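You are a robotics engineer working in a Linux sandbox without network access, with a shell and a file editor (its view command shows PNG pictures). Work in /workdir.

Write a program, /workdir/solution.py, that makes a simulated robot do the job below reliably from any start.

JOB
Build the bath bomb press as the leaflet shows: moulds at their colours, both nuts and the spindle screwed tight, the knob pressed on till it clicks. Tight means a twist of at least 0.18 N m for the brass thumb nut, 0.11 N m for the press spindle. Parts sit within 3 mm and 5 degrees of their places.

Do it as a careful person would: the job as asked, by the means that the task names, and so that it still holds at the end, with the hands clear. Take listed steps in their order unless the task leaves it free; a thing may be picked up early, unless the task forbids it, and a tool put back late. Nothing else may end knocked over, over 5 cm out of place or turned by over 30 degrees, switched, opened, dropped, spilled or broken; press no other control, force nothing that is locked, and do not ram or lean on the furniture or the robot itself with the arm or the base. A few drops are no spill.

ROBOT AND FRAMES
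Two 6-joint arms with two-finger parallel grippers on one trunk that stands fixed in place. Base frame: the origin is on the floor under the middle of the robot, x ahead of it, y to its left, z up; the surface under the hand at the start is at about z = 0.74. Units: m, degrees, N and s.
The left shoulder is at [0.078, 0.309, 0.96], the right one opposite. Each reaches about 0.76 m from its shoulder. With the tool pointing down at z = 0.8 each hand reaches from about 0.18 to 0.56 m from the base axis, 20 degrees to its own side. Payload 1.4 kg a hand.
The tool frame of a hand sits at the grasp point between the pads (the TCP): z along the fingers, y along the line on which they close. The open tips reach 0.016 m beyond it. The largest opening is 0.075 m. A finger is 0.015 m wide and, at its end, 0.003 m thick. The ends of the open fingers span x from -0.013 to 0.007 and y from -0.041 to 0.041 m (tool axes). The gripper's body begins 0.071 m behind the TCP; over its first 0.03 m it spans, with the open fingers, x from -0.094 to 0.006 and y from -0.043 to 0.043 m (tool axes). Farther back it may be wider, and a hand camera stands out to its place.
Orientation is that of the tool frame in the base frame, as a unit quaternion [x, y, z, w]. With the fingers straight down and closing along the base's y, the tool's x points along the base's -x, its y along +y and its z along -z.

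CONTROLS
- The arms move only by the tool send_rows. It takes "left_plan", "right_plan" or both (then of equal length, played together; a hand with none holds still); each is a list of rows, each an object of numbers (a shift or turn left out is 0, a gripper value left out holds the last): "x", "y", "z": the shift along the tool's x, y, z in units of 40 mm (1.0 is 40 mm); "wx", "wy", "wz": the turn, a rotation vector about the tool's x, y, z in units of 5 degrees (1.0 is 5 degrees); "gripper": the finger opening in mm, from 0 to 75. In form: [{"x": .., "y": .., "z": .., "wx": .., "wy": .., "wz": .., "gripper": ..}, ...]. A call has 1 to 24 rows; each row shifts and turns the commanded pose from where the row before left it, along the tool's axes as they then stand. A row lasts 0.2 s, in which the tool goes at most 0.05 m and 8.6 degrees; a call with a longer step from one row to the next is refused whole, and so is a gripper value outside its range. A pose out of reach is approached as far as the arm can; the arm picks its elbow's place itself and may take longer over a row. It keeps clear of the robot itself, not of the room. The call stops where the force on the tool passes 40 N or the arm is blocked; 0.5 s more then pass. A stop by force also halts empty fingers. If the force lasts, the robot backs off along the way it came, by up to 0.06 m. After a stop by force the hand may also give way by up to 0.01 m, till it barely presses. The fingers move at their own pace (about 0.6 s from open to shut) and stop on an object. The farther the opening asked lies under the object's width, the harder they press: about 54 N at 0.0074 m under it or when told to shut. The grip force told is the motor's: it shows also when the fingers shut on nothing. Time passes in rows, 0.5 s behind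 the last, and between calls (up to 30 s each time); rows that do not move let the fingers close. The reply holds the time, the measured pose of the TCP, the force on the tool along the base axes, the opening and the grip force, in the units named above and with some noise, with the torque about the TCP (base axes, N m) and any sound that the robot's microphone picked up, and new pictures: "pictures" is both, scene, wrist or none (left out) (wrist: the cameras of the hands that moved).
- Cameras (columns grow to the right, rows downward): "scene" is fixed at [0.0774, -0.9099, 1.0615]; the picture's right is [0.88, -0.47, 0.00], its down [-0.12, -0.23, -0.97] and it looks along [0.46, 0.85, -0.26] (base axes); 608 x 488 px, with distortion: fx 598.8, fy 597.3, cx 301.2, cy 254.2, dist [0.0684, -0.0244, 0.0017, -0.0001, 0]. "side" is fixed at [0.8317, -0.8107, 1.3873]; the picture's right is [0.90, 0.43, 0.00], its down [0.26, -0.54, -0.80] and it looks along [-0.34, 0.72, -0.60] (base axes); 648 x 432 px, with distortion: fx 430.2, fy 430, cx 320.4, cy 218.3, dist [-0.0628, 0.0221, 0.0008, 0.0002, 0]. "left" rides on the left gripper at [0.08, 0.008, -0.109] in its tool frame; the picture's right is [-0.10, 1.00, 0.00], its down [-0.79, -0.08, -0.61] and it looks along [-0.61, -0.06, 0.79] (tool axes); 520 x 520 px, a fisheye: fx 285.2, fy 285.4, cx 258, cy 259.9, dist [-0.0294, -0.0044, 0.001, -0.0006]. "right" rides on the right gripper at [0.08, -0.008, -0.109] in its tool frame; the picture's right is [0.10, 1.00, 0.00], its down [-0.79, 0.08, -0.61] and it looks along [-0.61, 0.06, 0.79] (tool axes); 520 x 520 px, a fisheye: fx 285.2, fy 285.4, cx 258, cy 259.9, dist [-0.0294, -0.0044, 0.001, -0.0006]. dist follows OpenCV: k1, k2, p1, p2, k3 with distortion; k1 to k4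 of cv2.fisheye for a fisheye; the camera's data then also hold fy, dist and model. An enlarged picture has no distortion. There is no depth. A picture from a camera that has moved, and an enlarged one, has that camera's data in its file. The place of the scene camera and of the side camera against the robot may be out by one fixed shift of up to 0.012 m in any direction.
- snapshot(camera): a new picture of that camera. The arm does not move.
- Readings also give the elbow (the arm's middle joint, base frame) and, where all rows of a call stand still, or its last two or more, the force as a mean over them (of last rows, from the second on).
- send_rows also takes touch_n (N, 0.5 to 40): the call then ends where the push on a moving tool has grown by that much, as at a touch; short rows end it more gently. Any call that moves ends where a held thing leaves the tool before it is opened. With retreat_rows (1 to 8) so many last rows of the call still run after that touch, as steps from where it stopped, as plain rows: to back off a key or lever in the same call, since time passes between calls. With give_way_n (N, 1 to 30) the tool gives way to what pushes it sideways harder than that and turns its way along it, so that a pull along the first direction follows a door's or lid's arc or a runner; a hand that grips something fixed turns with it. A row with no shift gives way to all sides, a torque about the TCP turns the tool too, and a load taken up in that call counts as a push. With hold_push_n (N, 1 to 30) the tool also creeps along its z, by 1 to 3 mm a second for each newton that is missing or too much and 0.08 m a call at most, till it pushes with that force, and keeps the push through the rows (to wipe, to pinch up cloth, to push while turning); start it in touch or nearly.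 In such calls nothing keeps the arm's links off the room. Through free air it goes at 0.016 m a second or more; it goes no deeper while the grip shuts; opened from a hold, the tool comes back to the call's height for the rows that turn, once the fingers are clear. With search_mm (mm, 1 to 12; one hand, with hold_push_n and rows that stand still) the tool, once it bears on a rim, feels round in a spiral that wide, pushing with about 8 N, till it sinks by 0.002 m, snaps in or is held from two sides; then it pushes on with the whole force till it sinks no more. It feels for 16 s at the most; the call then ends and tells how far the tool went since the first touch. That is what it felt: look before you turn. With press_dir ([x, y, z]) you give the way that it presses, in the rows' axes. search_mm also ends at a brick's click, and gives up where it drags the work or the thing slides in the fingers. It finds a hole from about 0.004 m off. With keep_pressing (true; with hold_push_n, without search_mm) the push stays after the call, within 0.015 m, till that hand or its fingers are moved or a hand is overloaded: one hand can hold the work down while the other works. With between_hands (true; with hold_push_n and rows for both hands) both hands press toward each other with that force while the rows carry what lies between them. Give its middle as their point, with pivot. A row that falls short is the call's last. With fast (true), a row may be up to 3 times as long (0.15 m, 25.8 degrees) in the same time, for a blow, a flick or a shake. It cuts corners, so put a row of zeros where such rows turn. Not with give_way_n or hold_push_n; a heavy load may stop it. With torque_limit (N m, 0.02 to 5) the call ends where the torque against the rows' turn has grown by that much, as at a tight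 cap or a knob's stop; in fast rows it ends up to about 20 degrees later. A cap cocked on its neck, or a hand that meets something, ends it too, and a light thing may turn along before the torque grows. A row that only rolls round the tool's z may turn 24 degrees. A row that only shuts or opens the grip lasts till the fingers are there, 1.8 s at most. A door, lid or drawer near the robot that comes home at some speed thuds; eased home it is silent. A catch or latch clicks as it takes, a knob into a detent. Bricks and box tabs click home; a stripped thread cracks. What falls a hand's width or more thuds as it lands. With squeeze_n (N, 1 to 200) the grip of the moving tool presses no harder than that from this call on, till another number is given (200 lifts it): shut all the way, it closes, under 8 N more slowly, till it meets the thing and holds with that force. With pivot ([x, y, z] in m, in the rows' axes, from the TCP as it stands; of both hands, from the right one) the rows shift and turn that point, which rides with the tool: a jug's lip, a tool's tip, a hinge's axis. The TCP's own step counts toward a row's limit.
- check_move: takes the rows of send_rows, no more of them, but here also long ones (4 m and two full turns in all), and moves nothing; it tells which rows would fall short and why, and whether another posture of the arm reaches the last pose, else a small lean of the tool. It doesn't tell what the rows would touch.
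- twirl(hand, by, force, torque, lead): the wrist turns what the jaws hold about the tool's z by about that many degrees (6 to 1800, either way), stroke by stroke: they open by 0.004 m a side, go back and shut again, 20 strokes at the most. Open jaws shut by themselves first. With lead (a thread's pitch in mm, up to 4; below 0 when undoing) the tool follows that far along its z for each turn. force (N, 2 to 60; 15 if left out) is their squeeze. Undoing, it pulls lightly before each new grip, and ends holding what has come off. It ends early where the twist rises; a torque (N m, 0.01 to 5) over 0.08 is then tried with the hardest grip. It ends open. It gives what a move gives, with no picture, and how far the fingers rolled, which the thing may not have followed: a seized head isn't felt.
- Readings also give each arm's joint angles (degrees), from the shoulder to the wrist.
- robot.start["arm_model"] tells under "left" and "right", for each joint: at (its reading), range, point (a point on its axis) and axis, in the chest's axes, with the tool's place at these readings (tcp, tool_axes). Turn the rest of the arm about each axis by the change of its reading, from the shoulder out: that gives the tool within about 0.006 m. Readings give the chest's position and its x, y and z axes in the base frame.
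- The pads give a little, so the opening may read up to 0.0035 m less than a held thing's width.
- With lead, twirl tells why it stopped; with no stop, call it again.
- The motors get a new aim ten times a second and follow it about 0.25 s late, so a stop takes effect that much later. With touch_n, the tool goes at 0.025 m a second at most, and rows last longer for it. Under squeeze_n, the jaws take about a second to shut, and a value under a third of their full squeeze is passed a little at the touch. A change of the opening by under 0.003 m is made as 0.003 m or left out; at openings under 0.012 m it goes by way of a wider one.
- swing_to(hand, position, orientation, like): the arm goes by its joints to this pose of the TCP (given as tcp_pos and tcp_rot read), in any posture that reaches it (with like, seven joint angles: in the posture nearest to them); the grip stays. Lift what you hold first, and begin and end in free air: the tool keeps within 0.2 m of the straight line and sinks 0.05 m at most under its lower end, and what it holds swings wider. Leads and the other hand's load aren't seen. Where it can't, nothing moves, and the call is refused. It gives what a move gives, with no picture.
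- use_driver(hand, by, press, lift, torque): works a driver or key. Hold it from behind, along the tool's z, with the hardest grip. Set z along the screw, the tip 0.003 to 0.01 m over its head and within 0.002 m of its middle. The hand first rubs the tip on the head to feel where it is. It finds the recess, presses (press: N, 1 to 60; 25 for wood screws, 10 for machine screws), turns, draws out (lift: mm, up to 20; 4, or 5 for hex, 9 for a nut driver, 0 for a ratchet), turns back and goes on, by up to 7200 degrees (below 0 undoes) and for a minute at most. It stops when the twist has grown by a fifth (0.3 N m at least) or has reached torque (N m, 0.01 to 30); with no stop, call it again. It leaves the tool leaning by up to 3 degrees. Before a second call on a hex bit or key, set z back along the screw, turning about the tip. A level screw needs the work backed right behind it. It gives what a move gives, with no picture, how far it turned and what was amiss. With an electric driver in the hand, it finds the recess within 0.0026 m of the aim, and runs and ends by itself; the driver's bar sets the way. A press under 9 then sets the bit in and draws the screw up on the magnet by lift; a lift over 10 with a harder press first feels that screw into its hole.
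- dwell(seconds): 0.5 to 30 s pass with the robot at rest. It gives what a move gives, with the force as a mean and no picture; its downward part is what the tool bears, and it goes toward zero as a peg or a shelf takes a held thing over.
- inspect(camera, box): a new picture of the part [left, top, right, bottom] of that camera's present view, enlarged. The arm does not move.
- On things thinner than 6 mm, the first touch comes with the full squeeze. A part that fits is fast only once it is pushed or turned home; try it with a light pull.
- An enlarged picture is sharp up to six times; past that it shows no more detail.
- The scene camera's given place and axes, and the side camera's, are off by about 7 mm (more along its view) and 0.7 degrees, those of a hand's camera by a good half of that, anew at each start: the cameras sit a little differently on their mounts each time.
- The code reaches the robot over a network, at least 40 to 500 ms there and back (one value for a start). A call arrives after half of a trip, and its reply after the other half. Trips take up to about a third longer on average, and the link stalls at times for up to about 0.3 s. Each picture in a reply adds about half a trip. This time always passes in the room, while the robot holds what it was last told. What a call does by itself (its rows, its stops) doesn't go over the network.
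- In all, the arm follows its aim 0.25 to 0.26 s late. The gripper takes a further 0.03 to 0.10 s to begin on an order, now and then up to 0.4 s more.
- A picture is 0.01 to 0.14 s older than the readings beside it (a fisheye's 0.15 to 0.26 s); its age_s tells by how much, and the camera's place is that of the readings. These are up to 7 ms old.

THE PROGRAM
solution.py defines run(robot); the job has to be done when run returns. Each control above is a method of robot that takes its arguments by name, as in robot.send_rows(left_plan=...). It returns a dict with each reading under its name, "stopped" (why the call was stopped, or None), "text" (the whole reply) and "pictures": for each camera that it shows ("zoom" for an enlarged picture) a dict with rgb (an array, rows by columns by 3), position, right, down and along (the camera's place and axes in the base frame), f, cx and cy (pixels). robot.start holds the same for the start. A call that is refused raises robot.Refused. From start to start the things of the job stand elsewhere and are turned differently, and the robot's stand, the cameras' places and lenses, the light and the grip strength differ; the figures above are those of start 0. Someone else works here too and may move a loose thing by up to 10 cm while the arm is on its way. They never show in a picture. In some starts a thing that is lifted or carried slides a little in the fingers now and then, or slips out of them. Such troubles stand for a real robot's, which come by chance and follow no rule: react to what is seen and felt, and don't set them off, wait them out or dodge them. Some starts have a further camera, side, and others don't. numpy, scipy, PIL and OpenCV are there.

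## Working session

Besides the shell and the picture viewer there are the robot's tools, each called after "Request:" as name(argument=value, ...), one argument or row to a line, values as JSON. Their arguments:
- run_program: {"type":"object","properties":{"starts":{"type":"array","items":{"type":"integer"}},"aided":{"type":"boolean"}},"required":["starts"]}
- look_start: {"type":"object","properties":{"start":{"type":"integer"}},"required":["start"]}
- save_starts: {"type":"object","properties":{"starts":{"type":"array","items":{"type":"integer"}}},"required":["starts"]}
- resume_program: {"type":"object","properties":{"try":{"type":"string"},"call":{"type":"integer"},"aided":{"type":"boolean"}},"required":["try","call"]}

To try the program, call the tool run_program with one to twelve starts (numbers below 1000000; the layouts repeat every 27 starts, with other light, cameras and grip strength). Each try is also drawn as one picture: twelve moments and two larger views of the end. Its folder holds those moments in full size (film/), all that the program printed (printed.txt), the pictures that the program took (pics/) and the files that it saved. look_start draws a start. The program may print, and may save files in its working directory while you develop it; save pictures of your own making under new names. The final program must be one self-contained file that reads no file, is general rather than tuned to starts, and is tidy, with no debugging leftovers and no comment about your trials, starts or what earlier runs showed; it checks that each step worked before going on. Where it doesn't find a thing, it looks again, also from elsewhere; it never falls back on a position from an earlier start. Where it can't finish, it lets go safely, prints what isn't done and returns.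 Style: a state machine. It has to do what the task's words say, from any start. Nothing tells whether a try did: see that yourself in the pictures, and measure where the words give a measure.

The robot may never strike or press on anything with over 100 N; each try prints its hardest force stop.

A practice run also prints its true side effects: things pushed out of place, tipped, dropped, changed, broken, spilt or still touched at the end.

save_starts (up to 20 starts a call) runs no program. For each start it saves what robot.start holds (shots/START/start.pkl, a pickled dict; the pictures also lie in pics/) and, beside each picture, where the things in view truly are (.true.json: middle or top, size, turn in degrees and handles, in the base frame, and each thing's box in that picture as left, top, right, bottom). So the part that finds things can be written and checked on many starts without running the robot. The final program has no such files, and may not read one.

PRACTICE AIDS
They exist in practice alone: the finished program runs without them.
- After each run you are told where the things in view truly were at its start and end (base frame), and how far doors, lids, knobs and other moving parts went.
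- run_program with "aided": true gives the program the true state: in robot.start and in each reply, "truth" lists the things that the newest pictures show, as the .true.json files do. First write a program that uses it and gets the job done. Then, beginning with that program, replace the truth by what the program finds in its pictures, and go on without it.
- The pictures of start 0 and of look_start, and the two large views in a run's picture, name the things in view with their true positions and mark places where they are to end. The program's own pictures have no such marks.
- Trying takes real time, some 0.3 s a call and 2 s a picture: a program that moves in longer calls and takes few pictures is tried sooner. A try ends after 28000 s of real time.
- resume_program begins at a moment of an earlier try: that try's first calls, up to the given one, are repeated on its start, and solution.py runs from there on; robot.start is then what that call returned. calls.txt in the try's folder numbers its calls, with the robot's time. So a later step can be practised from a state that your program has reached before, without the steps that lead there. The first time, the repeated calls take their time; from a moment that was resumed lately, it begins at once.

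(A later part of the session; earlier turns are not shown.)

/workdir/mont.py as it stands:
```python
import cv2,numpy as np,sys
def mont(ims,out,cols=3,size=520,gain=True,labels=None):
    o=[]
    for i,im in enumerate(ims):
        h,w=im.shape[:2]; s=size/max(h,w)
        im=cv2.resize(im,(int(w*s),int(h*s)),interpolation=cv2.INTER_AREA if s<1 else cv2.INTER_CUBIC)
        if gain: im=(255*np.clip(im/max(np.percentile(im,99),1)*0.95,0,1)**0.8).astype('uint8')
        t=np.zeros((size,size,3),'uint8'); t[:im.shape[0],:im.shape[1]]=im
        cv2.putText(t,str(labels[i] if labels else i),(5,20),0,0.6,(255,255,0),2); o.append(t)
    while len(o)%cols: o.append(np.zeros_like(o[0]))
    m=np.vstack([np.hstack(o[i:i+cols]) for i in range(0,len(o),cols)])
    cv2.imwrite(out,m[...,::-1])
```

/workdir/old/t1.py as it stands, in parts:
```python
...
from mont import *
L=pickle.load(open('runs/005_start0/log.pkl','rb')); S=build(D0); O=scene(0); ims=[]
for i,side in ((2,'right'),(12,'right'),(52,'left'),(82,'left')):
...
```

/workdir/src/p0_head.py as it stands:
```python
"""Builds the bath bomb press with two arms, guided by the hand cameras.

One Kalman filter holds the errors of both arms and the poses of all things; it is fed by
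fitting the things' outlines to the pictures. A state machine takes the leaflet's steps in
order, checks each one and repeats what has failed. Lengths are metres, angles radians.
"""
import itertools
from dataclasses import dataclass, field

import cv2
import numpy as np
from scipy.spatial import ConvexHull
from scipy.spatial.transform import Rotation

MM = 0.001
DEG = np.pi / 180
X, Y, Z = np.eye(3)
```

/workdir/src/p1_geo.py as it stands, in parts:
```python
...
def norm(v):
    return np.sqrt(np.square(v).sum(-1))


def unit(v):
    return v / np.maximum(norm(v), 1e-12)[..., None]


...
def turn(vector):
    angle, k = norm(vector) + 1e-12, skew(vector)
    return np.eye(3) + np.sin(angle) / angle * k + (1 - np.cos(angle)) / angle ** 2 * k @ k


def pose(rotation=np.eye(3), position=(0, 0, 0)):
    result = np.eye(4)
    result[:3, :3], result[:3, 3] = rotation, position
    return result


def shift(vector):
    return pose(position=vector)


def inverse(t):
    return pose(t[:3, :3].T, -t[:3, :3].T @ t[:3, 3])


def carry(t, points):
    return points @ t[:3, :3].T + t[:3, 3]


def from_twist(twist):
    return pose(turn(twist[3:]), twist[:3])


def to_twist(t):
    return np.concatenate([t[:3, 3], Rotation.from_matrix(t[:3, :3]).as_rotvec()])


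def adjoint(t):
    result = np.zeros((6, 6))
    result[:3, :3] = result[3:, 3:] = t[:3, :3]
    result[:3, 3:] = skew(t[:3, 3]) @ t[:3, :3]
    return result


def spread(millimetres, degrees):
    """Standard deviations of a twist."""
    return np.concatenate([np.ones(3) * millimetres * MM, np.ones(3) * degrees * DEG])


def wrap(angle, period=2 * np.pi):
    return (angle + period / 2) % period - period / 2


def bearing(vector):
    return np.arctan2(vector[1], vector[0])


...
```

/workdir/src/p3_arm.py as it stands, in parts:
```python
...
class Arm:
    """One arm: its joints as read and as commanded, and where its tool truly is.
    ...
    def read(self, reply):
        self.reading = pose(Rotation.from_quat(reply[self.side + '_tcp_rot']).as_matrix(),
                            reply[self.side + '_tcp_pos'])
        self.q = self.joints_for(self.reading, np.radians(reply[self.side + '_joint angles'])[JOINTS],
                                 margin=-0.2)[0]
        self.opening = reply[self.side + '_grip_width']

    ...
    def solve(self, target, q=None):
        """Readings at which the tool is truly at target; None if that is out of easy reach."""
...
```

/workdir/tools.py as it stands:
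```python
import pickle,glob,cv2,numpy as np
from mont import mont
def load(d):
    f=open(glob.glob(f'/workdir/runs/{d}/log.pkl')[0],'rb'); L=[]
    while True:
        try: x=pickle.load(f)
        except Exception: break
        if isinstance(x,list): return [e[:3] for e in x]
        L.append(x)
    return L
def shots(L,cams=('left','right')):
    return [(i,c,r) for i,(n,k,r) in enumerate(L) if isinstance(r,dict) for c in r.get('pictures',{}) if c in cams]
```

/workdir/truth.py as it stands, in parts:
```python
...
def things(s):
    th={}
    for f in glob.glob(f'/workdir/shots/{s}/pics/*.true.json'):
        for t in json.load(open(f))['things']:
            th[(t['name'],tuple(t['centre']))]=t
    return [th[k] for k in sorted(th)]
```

View /workdir/v/a.png

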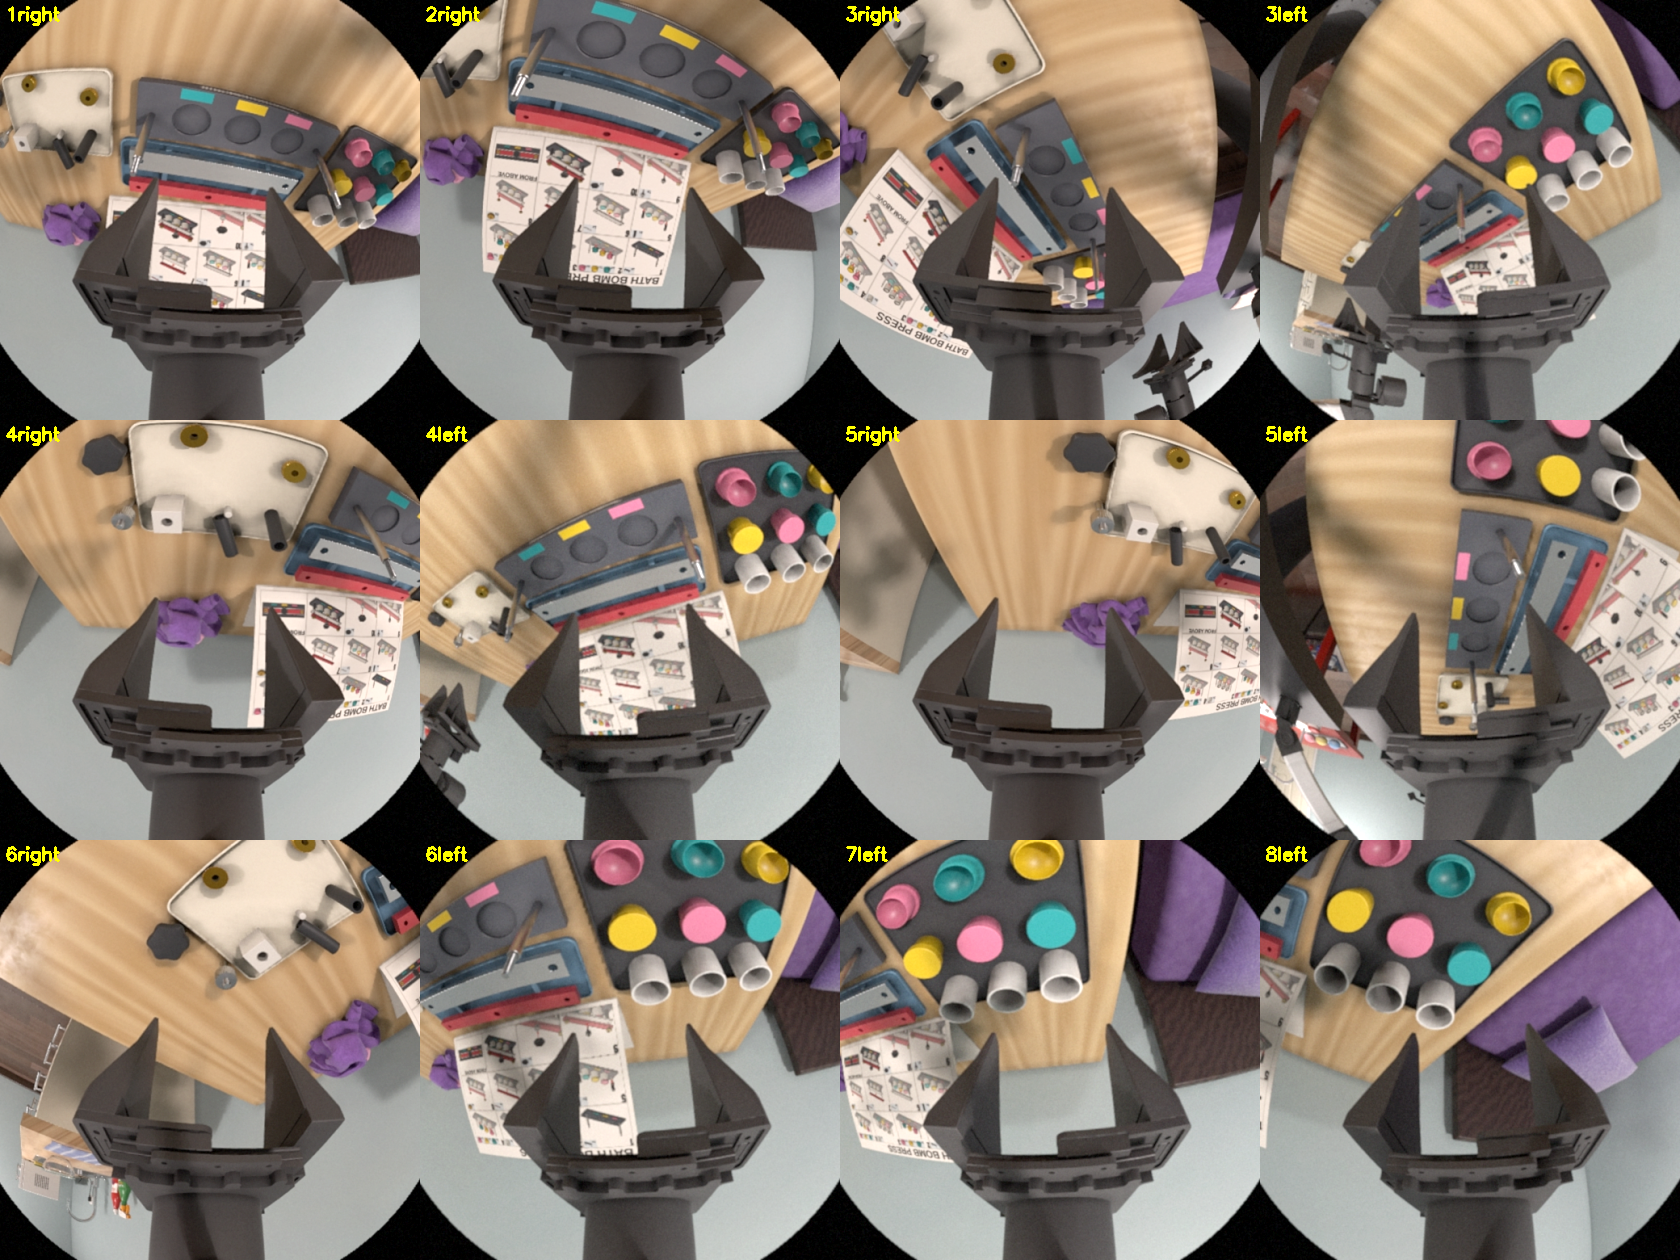

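```bash
cd /workdir; cat > src/p2_shape.py <<'E'


# ---------------------------------------------------------------- shapes

class Shape:
    """A thing's edges, coloured spots and solids in its own frame, given in millimetres."""

    def __init__(self, mass=0.0):
        self.mass = mass
        self.edges = np.zeros((0, 6))
        self.spots = np.zeros((0, 3))
        self.colours = np.zeros(0, int)
        self.sides, self.tubes, self.hulls = [], [], []
        self.corners = np.zeros((0, 3))

    def line(self, *corners, spacing=8):
        for a, b in itertools.pairwise(np.array(corners, float)):
            count = max(2, round(norm(b - a) / spacing))
            points = a + (b - a) * ((np.arange(count) + 0.8) / (count + 0.6))[:, None]
            self.edges = np.vstack([self.edges, np.hstack([points * MM, np.tile(unit(b - a), (count, 1))])])

    def rectangle(self, x0, x1, y0, y1, z, spacing=8):
        self.line((x0, y0, z), (x1, y0, z), (x1, y1, z), (x0, y1, z), (x0, y0, z), spacing=spacing)

    def ring(self, radius, z, x=0, y=0):
        points = circle(radius, z, x, y, int(12 + radius))
        along = unit(np.roll(points, -1, 0) - np.roll(points, 1, 0))
        self.edges = np.vstack([self.edges, np.hstack([points * MM, along])])

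    def paint(self, colour, points):
        self.spots = np.vstack([self.spots, np.array(points) * MM])
        self.colours = np.append(self.colours, [COLOURS.index(colour)] * len(points))

    def hull(self, corners):
        corners = np.array(corners, float) * MM
        self.hulls.append(np.unique(ConvexHull(corners).equations.round(6), axis=0))
        self.corners = np.vstack([self.corners, corners])

    def box(self, x0, x1, y0, y1, z0, z1, outlined=True):
        self.hull(list(itertools.product((x0, x1), (y0, y1), (z0, z1))))
        for z in (z0, z1) * outlined:
            self.rectangle(x0, x1, y0, y1, z)

    def tube(self, radius, z0, z1, x=0, y=0, bore=0, outlined=True):
        self.tubes.append(np.array([x, y, bore, radius, z0, z1]) * MM)
        self.corners = np.vstack([self.corners, *(circle(radius, z, x, y, 12) * MM for z in (z0, z1))])
        if outlined:
            self.sides.append(self.tubes[-1])

    def outline(self, eye):
        """Points on the edges, with the edges' directions, and on the flanks as seen from eye."""
        found = [self.edges]
        for x, y, _, radius, z0, z1 in self.sides:
            count = 2 + int((z1 - z0) / (7 * MM))
            heights = z0 + (z1 - z0) * (np.arange(count) + 0.8) / (count + 0.6)
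            half = np.arccos(min(radius / norm(eye[:2] - (x, y)), 1))
            for angle in bearing(eye[:2] - (x, y)) + np.array([-half, half]):
                found.append([[x + radius * np.cos(angle), y + radius * np.sin(angle), z, 0, 0, 1] for z in heights])
        return np.vstack(found)

    def hides(self, points, eye, grow):
        """Which points the solids, grown by so much, hide from eye."""
        rays, hidden = eye - points + 1e-9, np.zeros(len(points), bool)
        for planes in self.hulls:
            slope = rays @ planes[:, :3].T
            cut = (grow - planes[:, 3] - points @ planes[:, :3].T) / slope
            hidden |= np.where(slope > 0, cut, 1).min(1, initial=1) > np.where(slope < 0, cut, 0).max(1, initial=0)
        flat = np.square(rays[:, :2]).sum(1)
        for x, y, bore, radius, z0, z1 in self.tubes:
            ends = np.sort((np.array([z0 - grow, z1 + grow]) - points[:, 2:]) / rays[:, 2:])
            out = points[:, :2] - (x, y)
            nearest = -(out * rays[:, :2]).sum(1) / flat
            passing = np.square(out).sum(1) - nearest ** 2 * flat
            outer, inner = (np.sqrt(np.maximum(r * r - passing, 0) / flat) for r in (radius + grow, max(bore - grow, 0)))
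            enter = np.maximum(np.maximum(ends[:, 0], 0), nearest - outer)
            leave = np.minimum(np.minimum(ends[:, 1], 1), nearest + outer)
            hidden |= (leave > enter) & ((enter < nearest - inner) | (leave > nearest + inner))
        return hidden

    def gap(self, points):
        """The points' distances from the solids; negative inside."""
        gaps = [(points @ planes[:, :3].T + planes[:, 3]).max(1) for planes in self.hulls]
        for x, y, _, radius, z0, z1 in self.tubes:
            gaps.append(np.maximum(norm(points[:, :2] - (x, y)) - radius, abs(points[:, 2] - (z0 + z1) / 2) - (z1 - z0) / 2))
        return np.min(gaps, 0)


def circle(radius, z, x=0, y=0, count=12):
    angles = (np.arange(count) + 0.5) * 2 * np.pi / count
    return np.column_stack([x + radius * np.cos(angles), y + radius * np.sin(angles), np.full(count, z)])


def grid(*axes):
    return np.array(list(itertools.product(*axes)), float)
E
cat > src/p2_view.py <<'E'


# ---------------------------------------------------------------- pictures

GAMMA = 2.2
COLOURS = ['pink', 'yellow', 'teal', 'white', 'black', 'brass', 'red', 'steel', 'grey', 'cream', 'blue']


class View:
    """A hand camera's picture, plain or enlarged, with its lens."""

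    def __init__(self, picture):
        self.rgb = picture['rgb']
        self.size = np.array(self.rgb.shape[1::-1])
        self.focal = np.array([picture['f'], picture.get('fy', picture['f'])])
        self.centre = np.array([picture['cx'], picture['cy']])
        self.fisheye = picture['dist'] if picture.get('model') == 'fisheye' else None
        self.light = cv2.GaussianBlur((self.rgb.astype('float32') + 6) ** GAMMA, (0, 0), 0.7)

    def project(self, points):
        if self.fisheye is None:
            return points[..., :2] / np.maximum(points[..., 2:], 1e-4) * self.focal + self.centre
        out = norm(points[..., :2]) + 1e-9
        angle = np.arctan2(out, points[..., 2])
        bent = angle * np.polyval([*self.fisheye[::-1], 1], np.minimum(angle ** 2, 2))
        return points[..., :2] * (bent / out)[..., None] * self.focal + self.centre

    def inside(self, pixels, margin=4):
        framed = ((pixels > margin) & (pixels < self.size - 1 - margin)).all(-1)
        return framed if self.fisheye is None else framed & (norm(pixels - self.centre) < self.focal[0] - margin)

    def sample(self, image, pixels):
        flat = pixels.astype('float32').reshape(len(pixels), -1, 2)
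        found = cv2.remap(image, flat[..., 0], flat[..., 1], cv2.INTER_LINEAR, borderMode=cv2.BORDER_REPLICATE)
        return found.reshape(pixels.shape[:-1] + (-1,))

    def trace(self, placed, edges):
        """Pixels and normals of edge points, and how a twist of the thing moves them along the normals."""
        points = edges[:, :3]
        pixels = self.project(carry(placed, points))
        moves = np.array([self.project(carry(placed, points + 1e-5 * axis)) - pixels for axis in np.eye(3)]) / 1e-5
        normals = unit(np.einsum('anb,na->nb', moves, edges[:, 3:]))[:, ::-1] * (-1, 1)
        slope = np.einsum('anb,nb->na', moves, normals)
        return pixels, normals, np.hstack([slope, np.cross(points, slope)])

    def nearest_edges(self, pixels, normals, reach):
        """How far along each normal the picture has an edge, and how strong that is."""
        steps = np.arange(-reach - 1.5, reach + 1.51, 0.5)
        beside = np.array([-1.5, 0, 1.5])[:, None] * (normals[:, None, None, ::-1] * (-1, 1))
        profile = self.sample(self.light, pixels[:, None, None] + steps[:, None, None] * normals[:, None, None] + beside).mean(2)
        rise = norm((profile[:, 4:] - profile[:, :-4]) * profile.mean(1, keepdims=True) ** (0.5 / GAMMA - 1)) / (4 * GAMMA)
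        steps, middle = steps[3:-3], rise[:, 1:-1]
        peaks = (middle >= rise[:, :-2]) & (middle > rise[:, 2:]) & (middle > 0.25 * middle.max(1, keepdims=True))
        merit = peaks * np.sqrt(middle) * np.exp(-0.5 * (steps / (0.7 * reach + 0.5)) ** 2)
        best = merit.argmax(1)
        before, top, after = (rise[np.arange(len(best)), best + k] for k in range(3))
        offsets = steps[best] + np.clip(0.25 * (before - after) / np.minimum(before - 2 * top + after, -1e-6), -0.5, 0.5)
        return offsets, top * peaks.any(1)
E
cat > fing.py <<'E'
import sys
for f in ('p0_head','p1_geo','p2_view','p2_shape','p3_arm'): exec(open(f'/workdir/src/{f}.py').read())
from tools import *
np.set_printoptions(precision=2,suppress=True,linewidth=170)
def given(r,c):
    p=r['pictures'][c]; T=pose(Rotation.from_matrix(np.array([p['right'],p['down'],p['along']]).T).as_matrix(),p['position'])
    return inverse(pose(Rotation.from_quat(r[c+'_tcp_rot']).as_matrix(),r[c+'_tcp_pos']))@T
G=[]
for d in sorted(glob.glob('runs/009*'))+['runs/005_start0','runs/005_start13']:
    L=load(d[5:])
    for side in ('left','right'):
        S=[(i,r) for i,c,r in shots(L) if c==side and side+'_grip_width' in r]
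        if '005' in d: S=[s for s in S if s[1][side+'_grip_width']<0.07]+S[:3]
        G.append([d,side,given(S[0][1],side),[(View(r['pictures'][side]),r[side+'_grip_width']) for i,r in S[-7:]]])
for s in range(1,27):
    r=pickle.load(open(f'shots/{s}/start.pkl','rb'))
    for side in ('left','right'):
        if s!=13: G.append([s,side,given(r,side),[(View(r['pictures'][side]),r[side+'_grip_width'])]])
print(np.std([g[2][:3,3] for g in G if g[1]=='left'],0)*1000, [[w for v,w in g[3]] for g in G if '005' in str(g[0])])
P=np.array([5,3.3,16, 5,6,-4, 5,23,-44, 5,0,16, -6,0,15, -44,0,-41.])
def edges(P,w):
    s=Shape(); P=P.reshape(-1,3)
    for sg in (1,-1):
        Q=(P+[0,w*500,0])*[1,sg,1]
        for (a,b),n in (((0,1),8),((1,2),12),((3,0),2),((3,4),3),((4,5),10)): s.line(Q[a],Q[b],spacing=norm(Q[a]-Q[b])/n)
    return s.edges
mounts=[np.zeros(6) for g in G]; sig=spread(4,0.4)
for k,g in enumerate(G):
    best=(-1,)
    for d in grid(np.arange(-10,11,2),np.arange(-10,11,2),np.arange(-10,11,5)):
        sc=0
        for v,w in g[3][-3:]:
            if not hasattr(v,'g'):
                I=v.light**(0.5/GAMMA); v.g=cv2.GaussianBlur(np.dstack([cv2.Sobel(I.mean(2),5,1,0),cv2.Sobel(I.mean(2),5,0,1)]),(0,0),1.5); v.E=edges(P,w); v.n=v.trace(inverse(g[2]),v.E)[1]
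            px=v.project(carry(inverse(g[2]@shift(d*MM)),v.E[:,:3])); sc+=np.sqrt(abs((v.sample(v.g,px)*v.n).sum(1))).mean()
        if sc>best[0]: best=(sc,d)
    mounts[k][:3]=best[1]*MM
P0=P.copy()
for reach in (4,4,3,3,2,2,1.5,1.5):
    n=18+6*len(G); H=np.zeros((n,n)); b=np.zeros(n); R=[]
    for k,g in enumerate(G):
        M=g[2]@from_twist(mounts[k]); Zp=inverse(M)
        for v,w in g[3]:
            E=edges(P,w); px,nr,Gm=v.trace(Zp,E); off,st=v.nearest_edges(px,nr,reach); W=np.minimum(st/0.5,1)*(st>0.15)/(1+(off/(0.3*reach))**2)/0.5**2/len(g[3])**0.5
            J=np.zeros((len(E),24))
            for j in range(18): J[:,j]=((v.project(carry(Zp,edges(P+np.eye(18)[j]*0.01,w)[:,:3]))-px)*nr).sum(1)/0.01
            J[:,18:]=-Gm@adjoint(M); idx=np.r_[:18,18+6*k:24+6*k]; H[np.ix_(idx,idx)]+=J.T@(J*W[:,None]); b[idx]+=J.T@(W*off); R.append(np.where(st>0.15,off,np.nan))
        idx=np.r_[18+6*k:24+6*k]; H[idx,idx]+=1/sig**2; b[idx]-=mounts[k]/sig**2
    ps=np.array([2,2,1, 2,3,3, 2,3,3, 2,0.05,1, 3,0.3,2, 3,2,0.1]); H[np.arange(18),np.arange(18)]+=1/ps**2; b[:18]-=(P-P0)/ps**2
    d=np.linalg.solve(H,b); P+=d[:18]
    for k in range(len(G)): mounts[k]+=d[18+6*k:24+6*k]
    print(reach,np.nanmedian(np.abs(R)))
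print(P.reshape(-1,3)); print(np.nanmedian(R,0)); M=np.array(mounts)/spread(1,1)
for side in ('left','right'):
    m=M[[g[1]==side for g in G]]; print(side,m.mean(0),m.std(0),abs(m).max(0))
E
export OMP_NUM_THREADS=1; time python3 fing.py
```

```text
[0.65 0.69 0.22] [[0.0749, 0.0749, 0.0749], [0.0499, 0.025, 0.0, 0.0749, 0.0749, 0.0749], [0.0751, 0.0751, 0.0751], [0.05, 0.0252, 0.0, 0.0751, 0.0751, 0.0751]]
4 1.1040228679776192
4 0.27414270490407944
3 0.12759116291999817
3 0.11162970215082169
2 0.10887837409973145
2 0.10593678802251816
1.5 0.10373494774103165
1.5 0.10139856487512589
[[  7.06   2.62  14.82]
 [  7.07   7.39 -12.33]
 [  7.2   20.79 -44.88]
 [  6.02   0.02  15.44]
 [ -6.44  -0.42  13.21]
 [-53.08   1.99 -40.99]]
[-0.02 -0.01 -0.02 -0.03 -0.04 -0.02 -0.02 -0.05 -0.03 -0.01 -0.   -0.02 -0.01  0.01  0.02 -0.    0.01 -0.02 -0.02 -0.01  0.02  0.   -0.05  0.08 -0.07 -0.49 -0.01  0.27
  0.17  0.12  0.08  0.02 -0.   -0.05 -0.1  -0.02 -0.   -0.02  0.   -0.01  0.01 -0.02  0.01  0.   -0.   -0.01 -0.   -0.01 -0.   -0.01 -0.01 -0.01 -0.01 -0.    0.01 -0.02
 -0.    0.03 -0.09  0.04  0.52  0.03 -0.21 -0.16 -0.08 -0.04  0.08  0.08  0.09  0.14]
left [-0.09  0.1   0.36  0.02  0.13  0.  ] [2.35 3.5  4.8  0.23 0.2  0.38] [7.04 8.6  8.97 0.58 0.59 1.28]
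right [-0.03 -0.43  0.59 -0.02  0.1   0.09] [2.54 2.65 4.78 0.2  0.2  0.24] [ 6.77  6.97 10.52  0.45  0.46  0.67]
real	0m20.880s
user	0m18.923s
sys	0m1.654s
```

```bash
cd /workdir; cat > src/p2_parts.py <<'E'


# ---------------------------------------------------------------- the kit

TABLE = 0.740
POCKETS = {'pink': 78, 'yellow': 0, 'teal': -78}
POST = 137.0
DIM = dict(th=18, xo=5.5, pr=28.5, r1=6, r2=4, h1=99, h2=120, lx=-42.4, lw=8, ll=22,
           Lr=22, Lf=4.3, Lo=27, Lh=30, Li=20, Ur=22, Uf=10.5, Uo=27, Uh=36, So=27.5, Si=23.4, Sh=52,
           To=10.7, Ti=7, Th=63, Nr=15, Nz=5.4, Nt=15, Nq=14, Nh=4, Nb=9, Ph=6.6, Hh=4.6, Hc=6.3, py=137.0,
           Kr=24.5, Kv=21.5, Kz=10, Kt=26, Kq=1.5, Kb=12, Xr=5, Xa=28, Xb=38, Xc=55, Xd=68, XR=13.5, Xs=4.5)


def base_shape(th, xo, pr, r1, r2, h1, h2, lx, lw, ll, py, **_):
    shape = Shape(0.35)
    shape.box(-48 - xo, 48 - xo, -160, 160, -th, 0)
    for colour, y in POCKETS.items():
        shape.ring(pr, 0, y=y)
        shape.rectangle(lx - lw, lx + lw, y - ll, y + ll, 0)
        shape.paint(colour, grid((lx - 4, lx + 4), (y - 15, y - 5, y + 5, y + 15), [0]))
    for y in (-py, py):
        shape.tube(r1, 0, h1, y=y)
        shape.tube(r2, h1, h2, y=y)
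        shape.ring(r1, h1, y=y)
        shape.ring(r2 - 0.5, h2, y=y)
    return shape


def lower_shape(colour, Lr, Lf, Lo, Lh, **_):
    shape = Shape(0.04)
    shape.tube(Lo, 0, Lf, outlined=False)
    shape.tube(Lr, Lf, Lh)
    for radius, z in (Lo, 0), (Lo, Lf), (Lr, Lh):
        shape.ring(radius, z)
    shape.paint(colour, np.vstack([circle(16, Lh), circle(Lr + 2, Lf)]))
    return shape


def upper_shape(colour, Ur, Uf, Uo, Uh, **_):
    shape = Shape(0.05)
    shape.tube(Ur, 0, Uh - Uf)
    shape.tube(Uo, Uh - Uf, Uh)
    for radius, z in (Ur, 0), (Uo, Uh - Uf), (Uo, Uh):
        shape.ring(radius, z)
    shape.paint(colour, np.vstack([circle(23, Uh), circle(Ur + 1, 10)]))
    return shape


def pipe_shape(colour, radius, bore, height):
    shape = Shape(0.03)
    shape.tube(radius, 0, height, bore=bore)
    for r, z in (radius, 0), (radius, height), (bore, height):
        shape.ring(r, z)
    shape.paint(colour, np.vstack([circle((radius + bore) / 2, height), circle(radius + 0.1, 0.4 * height), circle(radius + 0.1, 0.8 * height)]))
    return shape


def nut_shape(Nr, Nz, Nt, Nq, Nh, Nb, **_):
    shape = Shape(0.06)
    shape.tube(Nb, 0, Nz, outlined=False)
    shape.tube(Nr, Nz, Nt - 1)
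    shape.tube(Nq, Nt - 1, Nt, outlined=False)
    for radius, z in (Nr, Nz), (Nq, Nt), (Nh, Nt):
        shape.ring(radius, z)
    shape.paint('brass', circle(10, Nt))
    return shape


def slab_shape(colour, half, height, holes):
    shape = Shape(0.36)
    shape.box(-half, half, -155, 155, 0, height)
    for y, radius in holes:
        shape.ring(radius, height, y=y)
    shape.paint(colour, grid((-0.6 * half, 0.6 * half), (-149, -110, -70, -25, 25, 70, 110, 149), [height]))
    return shape


def spindle_shape(Xr, Xa, Xb, Xc, Xd, XR, Xs, **_):
    shape = Shape(0.1)
    shape.tube(Xr, 0, Xa)
    shape.tube(Xr + 1, Xa, Xb, outlined=False)
    shape.tube(XR, Xb, Xc)
    shape.tube(Xs, Xc, Xd)
    for radius, z in (Xr, 0), (XR, Xb), (XR, Xc), (Xs, Xd):
        shape.ring(radius, z)
    shape.paint('steel', circle(9, Xc))
    return shape


def knob_shape(Kr, Kv, Kz, Kt, Kq, Kb, **_):
    shape = Shape(0.03)
    shape.tube(Kb, 0, Kz, outlined=False)
    shape.tube(Kv - 1, Kz, Kt, outlined=False)
    angles = np.linspace(0, 2 * np.pi, 37)
    radius = (Kr + Kv) / 2 + (Kr - Kv) / 2 * np.cos(6 * angles)
    for inset, z in (0, Kz), (Kq, Kt):
        shape.line(*np.column_stack([(radius - inset) * np.cos(angles), (radius - inset) * np.sin(angles), 0 * angles + z]))
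    shape.paint('black', circle(17, Kt))
    return shape


def hand_shape(opening):
    shape = Shape()
    for side in (1, -1):
        def finger(*corners):
            return (np.array(corners) + (0, opening / MM / 2, 0)) * (1, side, 1)
        shape.line(*finger((7.06, 2.62, 14.82), (7.07, 7.39, -12.33), (7.2, 20.79, -44.88)), spacing=3)
        shape.line(*finger((6.02, 0.02, 15.44), (-6.44, -0.42, 13.21), (-53.08, 1.99, -40.99)), spacing=6)
        waist = [(7, 0, -12), (7, 7.4, -12), (-29, 0, -12), (-29, 7.4, -12)]
        shape.hull(finger(*grid((7, -7), (0, 3), [15.5]), *waist))
        shape.hull(finger(*grid((7, -60), (0, 21), [-45]), *grid((7, -80), (0, 26), [-60]), *waist))
    shape.box(-94, 7, -63, 63, -71, -58, outlined=False)
    shape.box(-94, 7, -46, 46, -105, -71, outlined=False)
    shape.tube(36, -240, -105, x=-44, outlined=False)
    return shape


def kit(d=DIM):
    shapes = {'base': base_shape(**d), 'spindle': spindle_shape(**d), 'knob': knob_shape(**d), 'nut': nut_shape(**d),
              'sleeve': pipe_shape('white', d['So'], d['Si'], d['Sh']), 'tube': pipe_shape('black', d['To'], d['Ti'], d['Th']),
              'plate': slab_shape('steel', 22, 10, [(-d['py'], d['Ph']), (d['py'], d['Ph'])]),
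              'bar': slab_shape('red', 15, 14, [(-d['py'], d['Hh']), (0, d['Hc']), (d['py'], d['Hh'])])}
    for colour in POCKETS:
        shapes[colour + ' lower mould'] = lower_shape(colour, **d)
        shapes[colour + ' upper mould'] = upper_shape(colour, **d)
    return shapes


SHAPES = kit()
E
cat >> src/p2_view.py <<'E'

    def chart(self, blur):
        """Eight maps of edges by direction, then one map for each colour."""
        if blur not in self.charts:
            if not self.charts:
                self.charts[0] = np.concatenate([edge_maps(self.light), colour_maps(self.light)])
            self.charts[blur] = np.array([cv2.GaussianBlur(layer, (0, 0), blur) for layer in self.charts[0]])
            self.charts[blur][:8] *= np.sqrt(max(blur, 1))
        return self.charts[blur]

    def rate(self, placed, moves, edges, spots, colours, blur):
        """How well the picture shows a thing after each of these twists."""
        normals = self.trace(placed, edges)[1]
        layers = np.concatenate([np.round(np.arctan2(normals[:, 1], normals[:, 0]) * 8 / np.pi).astype(int) % 8, 8 + colours])
        points, chart, rates = np.vstack([edges[:, :3], spots]).astype('float32'), self.chart(blur), []
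        for batch in np.array_split(moves, 1 + len(moves) // 1000):
            turned = placed[:3, :3] @ Rotation.from_rotvec(batch[:, 3:]).as_matrix()
            pixels = self.project(points @ turned.transpose(0, 2, 1) + carry(placed, batch[:, None, :3]))
            pixels = np.clip(pixels + 0.5, 0, self.size - 1).astype(int)
            found = chart[layers, pixels[..., 1], pixels[..., 0]]
            rates.append(found[:, :len(edges)].mean(1) * (0.2 + (found[:, len(edges):].mean(1) if len(spots) else 0.8)))
        return np.concatenate(rates)


def edge_maps(light):
    level = light ** (0.5 / GAMMA)
    across, down = cv2.Sobel(level, cv2.CV_32F, 1, 0) / 8, cv2.Sobel(level, cv2.CV_32F, 0, 1) / 8
    rises = np.array([norm(across * np.cos(a) + down * np.sin(a)) for a in np.arange(8) * np.pi / 8], 'float32')
    rises = np.maximum(rises - np.roll(rises, 4, 0), 0)
    return rises / (rises + 0.4)


def colour_maps(light):
    hsv = cv2.cvtColor(light ** (1 / GAMMA), cv2.COLOR_RGB2HSV)
    maps = np.ones((len(COLOURS),) + light.shape[:2], 'float32')
    for i, hue in enumerate((340, 50, 178)):
        maps[i] = np.exp(-0.5 * (wrap(hsv[..., 0] - hue, 360) / 14) ** 2) * np.clip((hsv[..., 1] - (0.2, 0.5, 0.2)[i]) / 0.1, 0, 1)
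    return maps
E
sed -i 's/^        self.light = cv2.GaussianBlur\(.*\)$/&\n        self.charts = {}/' src/p2_view.py
cat > src/p4_world.py <<'E'


# ---------------------------------------------------------------- what is known

ARM_DOUBT = np.concatenate([np.array([0.7, 0.7, 0.7, 3.5, 3.5, 3.5, 0, 0.03, 0.1, 0.3, 1.0, 0]) * DEG,
                            np.array([0.05, 0.05, 0.07, 0.12, 0.12, 0.12]) * DEG, spread(18, 1.2)])
DRIFT = slice(12, 18)


class Body:
    """A thing or a camera: its pose on its parent, which is an arm, another body or the room."""

    def __init__(self, name, shape, parent, local):
        self.name, self.shape, self.parent, self.local = name, shape, parent, local
        self.fit = None

    def pose(self):
        return self.parent.pose() @ self.local if self.parent else self.local

    def jacobian(self, size):
        result = self.parent.jacobian(size) if self.parent else np.zeros((6, size))
        result[:, self.block] += adjoint(self.pose())
        return result

    def nudge(self, step):
        self.local = self.local @ from_twist(step)


@dataclass
class Fit:
    """A thing's pose before a camera, how firmly the picture fixes it, and the share of edges found."""
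    placed: np.ndarray
    firmness: np.ndarray
    pull: np.ndarray
    share: float
    colour: float
    count: int
    surprise: float

    def merit(self):
        return self.share * min(1, 0.3 + self.colour) - 0.005 * self.surprise


class World:
    """The filter over both arms, their cameras and all things."""

    def __init__(self, start):
        self.members, self.things, self.cov = [], [], np.zeros((0, 0))
        self.arms = [Arm(start, side) for side in ('left', 'right')]
        for arm in self.arms:
            picture = start['pictures'][arm.side]
            axes = Rotation.from_matrix(np.transpose([picture[key] for key in ('right', 'down', 'along')])).as_matrix()
            self.enrol(arm, ARM_DOUBT)
            arm.camera = self.enrol(Body('camera', None, arm, inverse(arm.reading) @ pose(axes, picture['position'])),
                                    spread((3, 3, 5), 0.3))
            arm.hand = self.enrol(Body('hand', hand_shape(arm.opening), arm, pose()), np.zeros(6))

    def enrol(self, member, doubt):
        member.block = slice(len(self.cov), len(self.cov) + len(doubt))
        self.cov = np.pad(self.cov, (0, len(doubt)))
        self.members.append(member)
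        self.doubt(member, doubt)
        return member

    def doubt(self, member, more):
        self.cov[member.block, member.block] += np.diag(np.square(more))

    def put(self, body, parent, local, doubt, axes=np.eye(3)):
        """Sets a pose afresh; doubt is meant along the given axes of the parent."""
        body.parent, body.local = parent, local
        self.cov[body.block] = self.cov[:, body.block] = 0
        self.loosen(body, doubt, axes)

    def loosen(self, body, doubt, axes=np.eye(3)):
        root = adjoint(pose(body.local[:3, :3].T @ axes)) * doubt
        self.cov[body.block, body.block] += root @ root.T

    def hand_over(self, body, parent):
        """Gives a body another parent and keeps all that is known of its pose."""
        body.local, slope = self.relation(body, parent)
        body.parent = parent
        self.cov[body.block] = slope @ self.cov
        self.cov[:, body.block] = self.cov @ slope.T

    def relation(self, body, frame):
        """A body's pose in a frame, and how it changes with the filter's state."""
        place, slope = body.pose(), body.jacobian(len(self.cov))
        if frame is None:
            return place, adjoint(inverse(place)) @ slope
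        return inverse(frame.pose()) @ place, adjoint(inverse(place)) @ (slope - frame.jacobian(len(self.cov)))

    def learn(self, body, frame, measured, firmness, pull=np.zeros(6)):
        """The iterated Kalman update for a measured pose of body in frame."""
        total = np.zeros(len(self.cov))
        for _ in range(5):
            placed, slope = self.relation(body, frame)
            link = self.cov @ slope.T
            gain = link @ np.linalg.inv(np.eye(6) + firmness @ slope @ link)
            step = gain @ (firmness @ (slope @ total - to_twist(inverse(measured) @ placed)) + pull) - total
            total += step
            for member in self.members:
                member.nudge(step[member.block])
            if abs(step).max() < 2e-3:
                break
        self.cov -= gain @ firmness @ link.T
        self.cov = (self.cov + self.cov.T) / 2

    def drift(self, arm):
        """Lets the part of an arm's error that depends on its posture fade as the arm moves."""
        kept = np.exp(-norm(arm.q - arm.seen_from) / (30 * DEG) - 0.02)
        block = np.arange(len(self.cov))[arm.block][DRIFT]
        arm.errors[DRIFT] *= kept
        arm.seen_from = arm.q
        self.cov[block] *= kept
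        self.cov[:, block] *= kept
        self.cov[block, block] += (1 - kept ** 2) * ARM_DOUBT[DRIFT] ** 2

    def absorb(self, view, arm):
        """Fits the fingers and every thing in view to a picture; each thing keeps its fit."""
        self.drift(arm)
        for each in self.arms:
            each.hand.shape = hand_shape(each.opening)
        view.arm, view.q = arm, arm.q
        view.screens = [(inverse(arm.camera.pose()) @ each.hand.pose(), each.hand.shape) for each in self.arms]
        if not arm.held:
            self.match(view, arm.hand)
            view.screens[self.arms.index(arm)] = inverse(arm.camera.local), arm.hand.shape
        eye = arm.camera.pose()[:3, 3]
        for thing in sorted(self.things, key=lambda t: (norm(t.pose()[:3, 3] - eye) + 0.1) / len(t.shape.edges) ** 0.5):
            self.match(view, thing)

    def match(self, view, body):
        camera = view.arm.camera
        placed, slope = self.relation(body, camera)
        screens = [] if body is view.arm.hand else view.screens + self.screens(camera.pose(), body)
        body.fit = fit_shape(view, body.shape, placed, slope @ self.cov @ slope.T, screens, body is view.arm.hand)
        if body.fit and body.fit.merit() > 0.4:
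            self.learn(body, camera, body.fit.placed, body.fit.firmness, body.fit.pull)

    def screens(self, camera, but):
        return [(inverse(camera) @ thing.pose(), thing.shape) for thing in self.things if thing is not but]


def visible(view, shape, placed, screens, bare=False):
    """The edge points, spots and spots' colours of a shape that the camera should see."""
    eye = inverse(placed)[:3, 3]
    edges = shape.outline(eye)
    points = np.vstack([edges[:, :3], shape.spots])
    ahead = carry(placed, points)
    shown = view.inside(view.project(ahead)) & (ahead[:, 2] > 0.02)
    if shown.any() and not bare:
        shown &= ~shape.hides(points, eye, -0.2 * MM)
        for where, other in screens:
            local = inverse(where)
            shown[shown] = ~other.hides(carry(local, ahead[shown]), local[:3, 3], 0.8 * MM)
    return edges[shown[:len(edges)]], shape.spots[shown[len(edges):]], shape.colours[shown[len(edges):]]


def fit_shape(view, shape, placed, cov, screens, bare=False):
    """The best fit of a shape near a pose that is known to cov; None if too little of it shows."""
    cov = cov + np.diag(spread(0.1, 0.02) ** 2)
    seen = visible(view, shape, placed, screens, bare)
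    if len(seen[0]) < 20:
        return None
    fits = []
    for move in likely_moves(view, placed, cov, *seen):
        start = placed @ from_twist(move)
        if norm(move[:3]) > 3 * MM:
            seen = visible(view, shape, start, screens, bare)
        if len(seen[0]) >= 20:
            fits.append(refine(view, start, placed, cov, *seen))
    return max(fits, key=Fit.merit, default=None)


def likely_moves(view, placed, cov, edges, spots, colours):
    """A beam search, coarse to fine, along the ways in which the outline is most in doubt."""
    edges = edges[::1 + len(edges) // 130]
    root = np.linalg.cholesky(cov)
    _, pixels, ways = np.linalg.svd(view.trace(placed, edges)[2] @ root / np.sqrt(len(edges)), full_matrices=False)
    if pixels[0] < 0.8:
        return np.zeros((1, 6))
    step = 1.0
    while np.prod(2 * (3 * pixels // step) + 1) > 8000:
        step *= 2
    beam, reach = np.zeros((1, 6)), 3 * pixels // step
    while step >= 1:
        tries = (beam[:, None] + grid(*(np.arange(-n, n + 1) for n in reach)) * step / (pixels + 1e-9)).reshape(-1, 6)
        rates = view.rate(placed, tries @ ways @ root.T, edges, spots, colours, max(step / 2, 1)) * np.exp(-0.01 * norm(tries) ** 2)
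        beam = tries[peaks(tries * pixels, rates, max(1.5 * step, 2.5), 8 if step > 1 else 3, 0.85)]
        step /= 2
        reach = 1 * (2 * pixels > step)
    return beam @ ways @ root.T


def peaks(places, rates, apart, count, floor):
    """Indices of the highest rates that lie apart and reach a share of the best."""
    chosen, free = [], rates >= floor * rates.max()
    while free.any() and len(chosen) < count:
        chosen.append(np.where(free, rates, -1).argmax())
        free &= norm(places - places[chosen[-1]]) > apart
    return chosen


def refine(view, placed, expected, cov, edges, spots, colours):
    """Draws an outline onto the picture's edges."""
    prior = np.linalg.inv(cov)
    for reach in (3, 2, 1.5):
        pixels, normals, slope = view.trace(placed, edges)
        offsets, strength = view.nearest_edges(pixels, normals, reach)
        trust = np.minimum(strength / 0.5, 1) * (strength > 0.12) / (0.7 ** 2 + (0.4 * MM * norm(slope[:, :3])) ** 2)
        strayed, step = to_twist(inverse(expected) @ placed), np.zeros(6)
        for _ in range(4):
            weighted = slope.T * trust / (1 + ((offsets - slope @ step) / (0.35 * reach)) ** 2)
            step = np.linalg.solve(prior + weighted @ slope, weighted @ offsets - prior @ strayed)
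        placed, offsets = placed @ from_twist(step), offsets - slope @ step
    soften = np.linalg.inv(np.eye(6) + weighted @ slope * spread(0.12, 0.05) ** 2)
    shades = np.round(view.project(carry(placed, spots))).astype(int).clip(0, view.size - 1)
    return Fit(placed, soften @ weighted @ slope, soften @ weighted @ offsets,
               share=np.mean((strength > 0.15) * np.exp(-(offsets / 1.1) ** 4)),
               colour=view.chart(1)[8 + colours, shades[:, 1], shades[:, 0]].mean() if len(spots) else 1.0,
               count=len(edges), surprise=(strayed + step) @ prior @ (strayed + step))
E
cat > build.sh <<'E'
#!/bin/bash
cd /workdir; cat src/p0_head.py src/p1_geo.py src/p2_view.py src/p2_shape.py src/p2_parts.py src/p3_arm.py src/p4_world.py $(ls src/p[5-9]*.py 2>/dev/null) > lib.py
E
chmod +x build.sh; ./build.sh; cat >> tools.py <<'E'
def overlay(W,v,things=None,sc=1.5):
    import lib
    im=cv2.resize(v.rgb,None,fx=sc,fy=sc,interpolation=cv2.INTER_CUBIC); im=(255*np.clip(im/np.percentile(im,99),0,1)**0.8).astype('uint8'); cam=v.arm.camera.pose()
    for t in things or W.things+[v.arm.hand]:
        Z=lib.inverse(cam)@t.pose(); h=t is v.arm.hand
        e=lib.visible(v,t.shape,Z,[] if h else v.screens+W.screens(cam,t),h)[0]
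        col=(0,255,0) if t.fit and t.fit.merit()>0.4 else (255,0,0)
        for u in v.project(lib.carry(Z,e[:,:3])): cv2.circle(im,tuple(int(x) for x in ((u+0.5)*sc-0.5)*16),12,col,-1,cv2.LINE_AA,4)
    return im
np.set_printoptions(precision=2,suppress=True,linewidth=190)
E
cat > t3.py <<'E'
from lib import *
from tools import *
import sys,time
for d in sorted(glob.glob('runs/009*')):
    L=load(d[5:]); W=World(L[0][2]); t0=time.time(); out=[]
    base=W.enrol(Body('base',SHAPES['base'],None,shift((0.47,-0.08,0.758))@pose(turn(Z*np.pi*(d[-2:]=='51')))),spread((15,45,0.1),(0.05,0.05,4))); W.things.append(base)
    for i,c,r in shots(L):
        if i==0: continue
        for a in W.arms: a.read(r)
        v=View(r['pictures'][c]); a=W.arms[c=='right']; W.absorb(v,a); f=base.fit
        out.append('%.2f/%.2f/%.0f'%(f.share,f.colour,f.surprise) if f else '-')
    print(d[-2:],'%.1f'%(time.time()-t0),'%.2f'%a.hand.fit.share,*out,base.local[:2,3]*1000)
E
export OMP_NUM_THREADS=1; python3 t3.py
```

```text
27 1.6 0.95 0.84/0.95/0 0.84/0.98/1 0.85/0.93/5 0.77/0.92/3 0.80/1.00/5 0.84/0.95/9 - 0.83/0.94/12 - 0.75/1.00/11 - - [473.19 -79.1 ]
28 1.6 0.93 0.87/0.98/2 0.86/0.99/3 0.86/0.98/4 0.76/0.94/1 0.84/0.97/9 0.86/0.99/13 1.00/1.00/1 0.78/0.98/8 - 0.85/1.00/7 - - [ 465.44 -122.98]
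29 1.6 0.91 0.84/0.78/1 0.82/0.78/1 0.86/0.78/7 0.78/0.96/2 0.77/0.84/5 0.79/0.98/14 - 0.80/0.98/17 - 0.84/1.00/14 1.00/1.00/2 - [480.54 -81.94]
32 1.6 0.93 0.80/0.98/4 0.87/1.00/1 0.84/0.98/4 0.77/1.00/1 0.78/0.97/5 0.77/0.95/6 0.71/1.00/2 0.73/0.94/10 - 0.76/1.00/6 - - [ 473.01 -161.59]
33 1.5 0.94 0.83/0.98/3 0.82/0.98/2 0.82/0.99/3 0.78/0.89/1 0.84/1.00/4 0.83/0.92/12 - 0.82/0.90/11 - 0.85/0.87/12 0.73/1.00/1 - [463.75 -40.95]
36 1.6 0.97 0.85/0.96/2 0.80/0.96/2 0.82/0.96/3 0.74/0.96/1 0.80/0.99/5 0.79/0.98/4 - 0.83/0.97/14 - 0.81/0.96/8 0.86/1.00/0 - [476.06 -58.92]
41 1.7 0.95 0.85/0.93/7 0.84/0.92/2 0.84/0.92/12 0.78/0.89/1 0.68/0.89/4 0.86/0.93/12 0.67/1.00/0 0.85/0.93/13 - 0.82/0.97/11 0.91/1.00/1 - [455.4 -67.3]
43 1.7 0.95 0.86/0.94/2 0.81/0.96/1 0.86/0.93/7 0.71/0.88/3 0.75/0.89/9 0.80/0.90/8 - 0.78/0.89/8 - 0.85/0.85/4 0.95/1.00/1 - [472.17 -82.08]
46 1.5 0.93 0.81/0.96/2 0.80/0.99/3 0.75/0.94/5 0.69/0.97/1 0.73/1.00/7 0.80/0.99/17 - 0.79/0.98/11 - 0.74/1.00/7 - - [ 468.34 -129.39]
49 1.7 0.97 0.82/0.98/5 0.88/0.95/2 0.79/0.97/4 0.86/1.00/1 0.84/0.99/5 0.83/0.98/18 0.86/1.00/2 0.78/0.97/4 0.73/1.00/3 0.80/1.00/8 - - [ 475.19 -157.16]
51 2.1 0.94 0.83/0.97/3 0.76/0.97/4 0.80/0.97/9 0.84/0.94/3 0.73/0.98/4 0.84/0.96/6 - 0.83/0.94/14 - 0.75/0.92/8 - - [462.49 -64.53]
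52 1.8 0.92 0.83/0.99/7 0.75/1.00/3 0.84/0.98/10 0.76/0.92/3 0.85/1.00/3 0.79/0.97/7 - 0.71/0.98/7 - 0.77/1.00/2 - - [ 458.2  -133.46]
```

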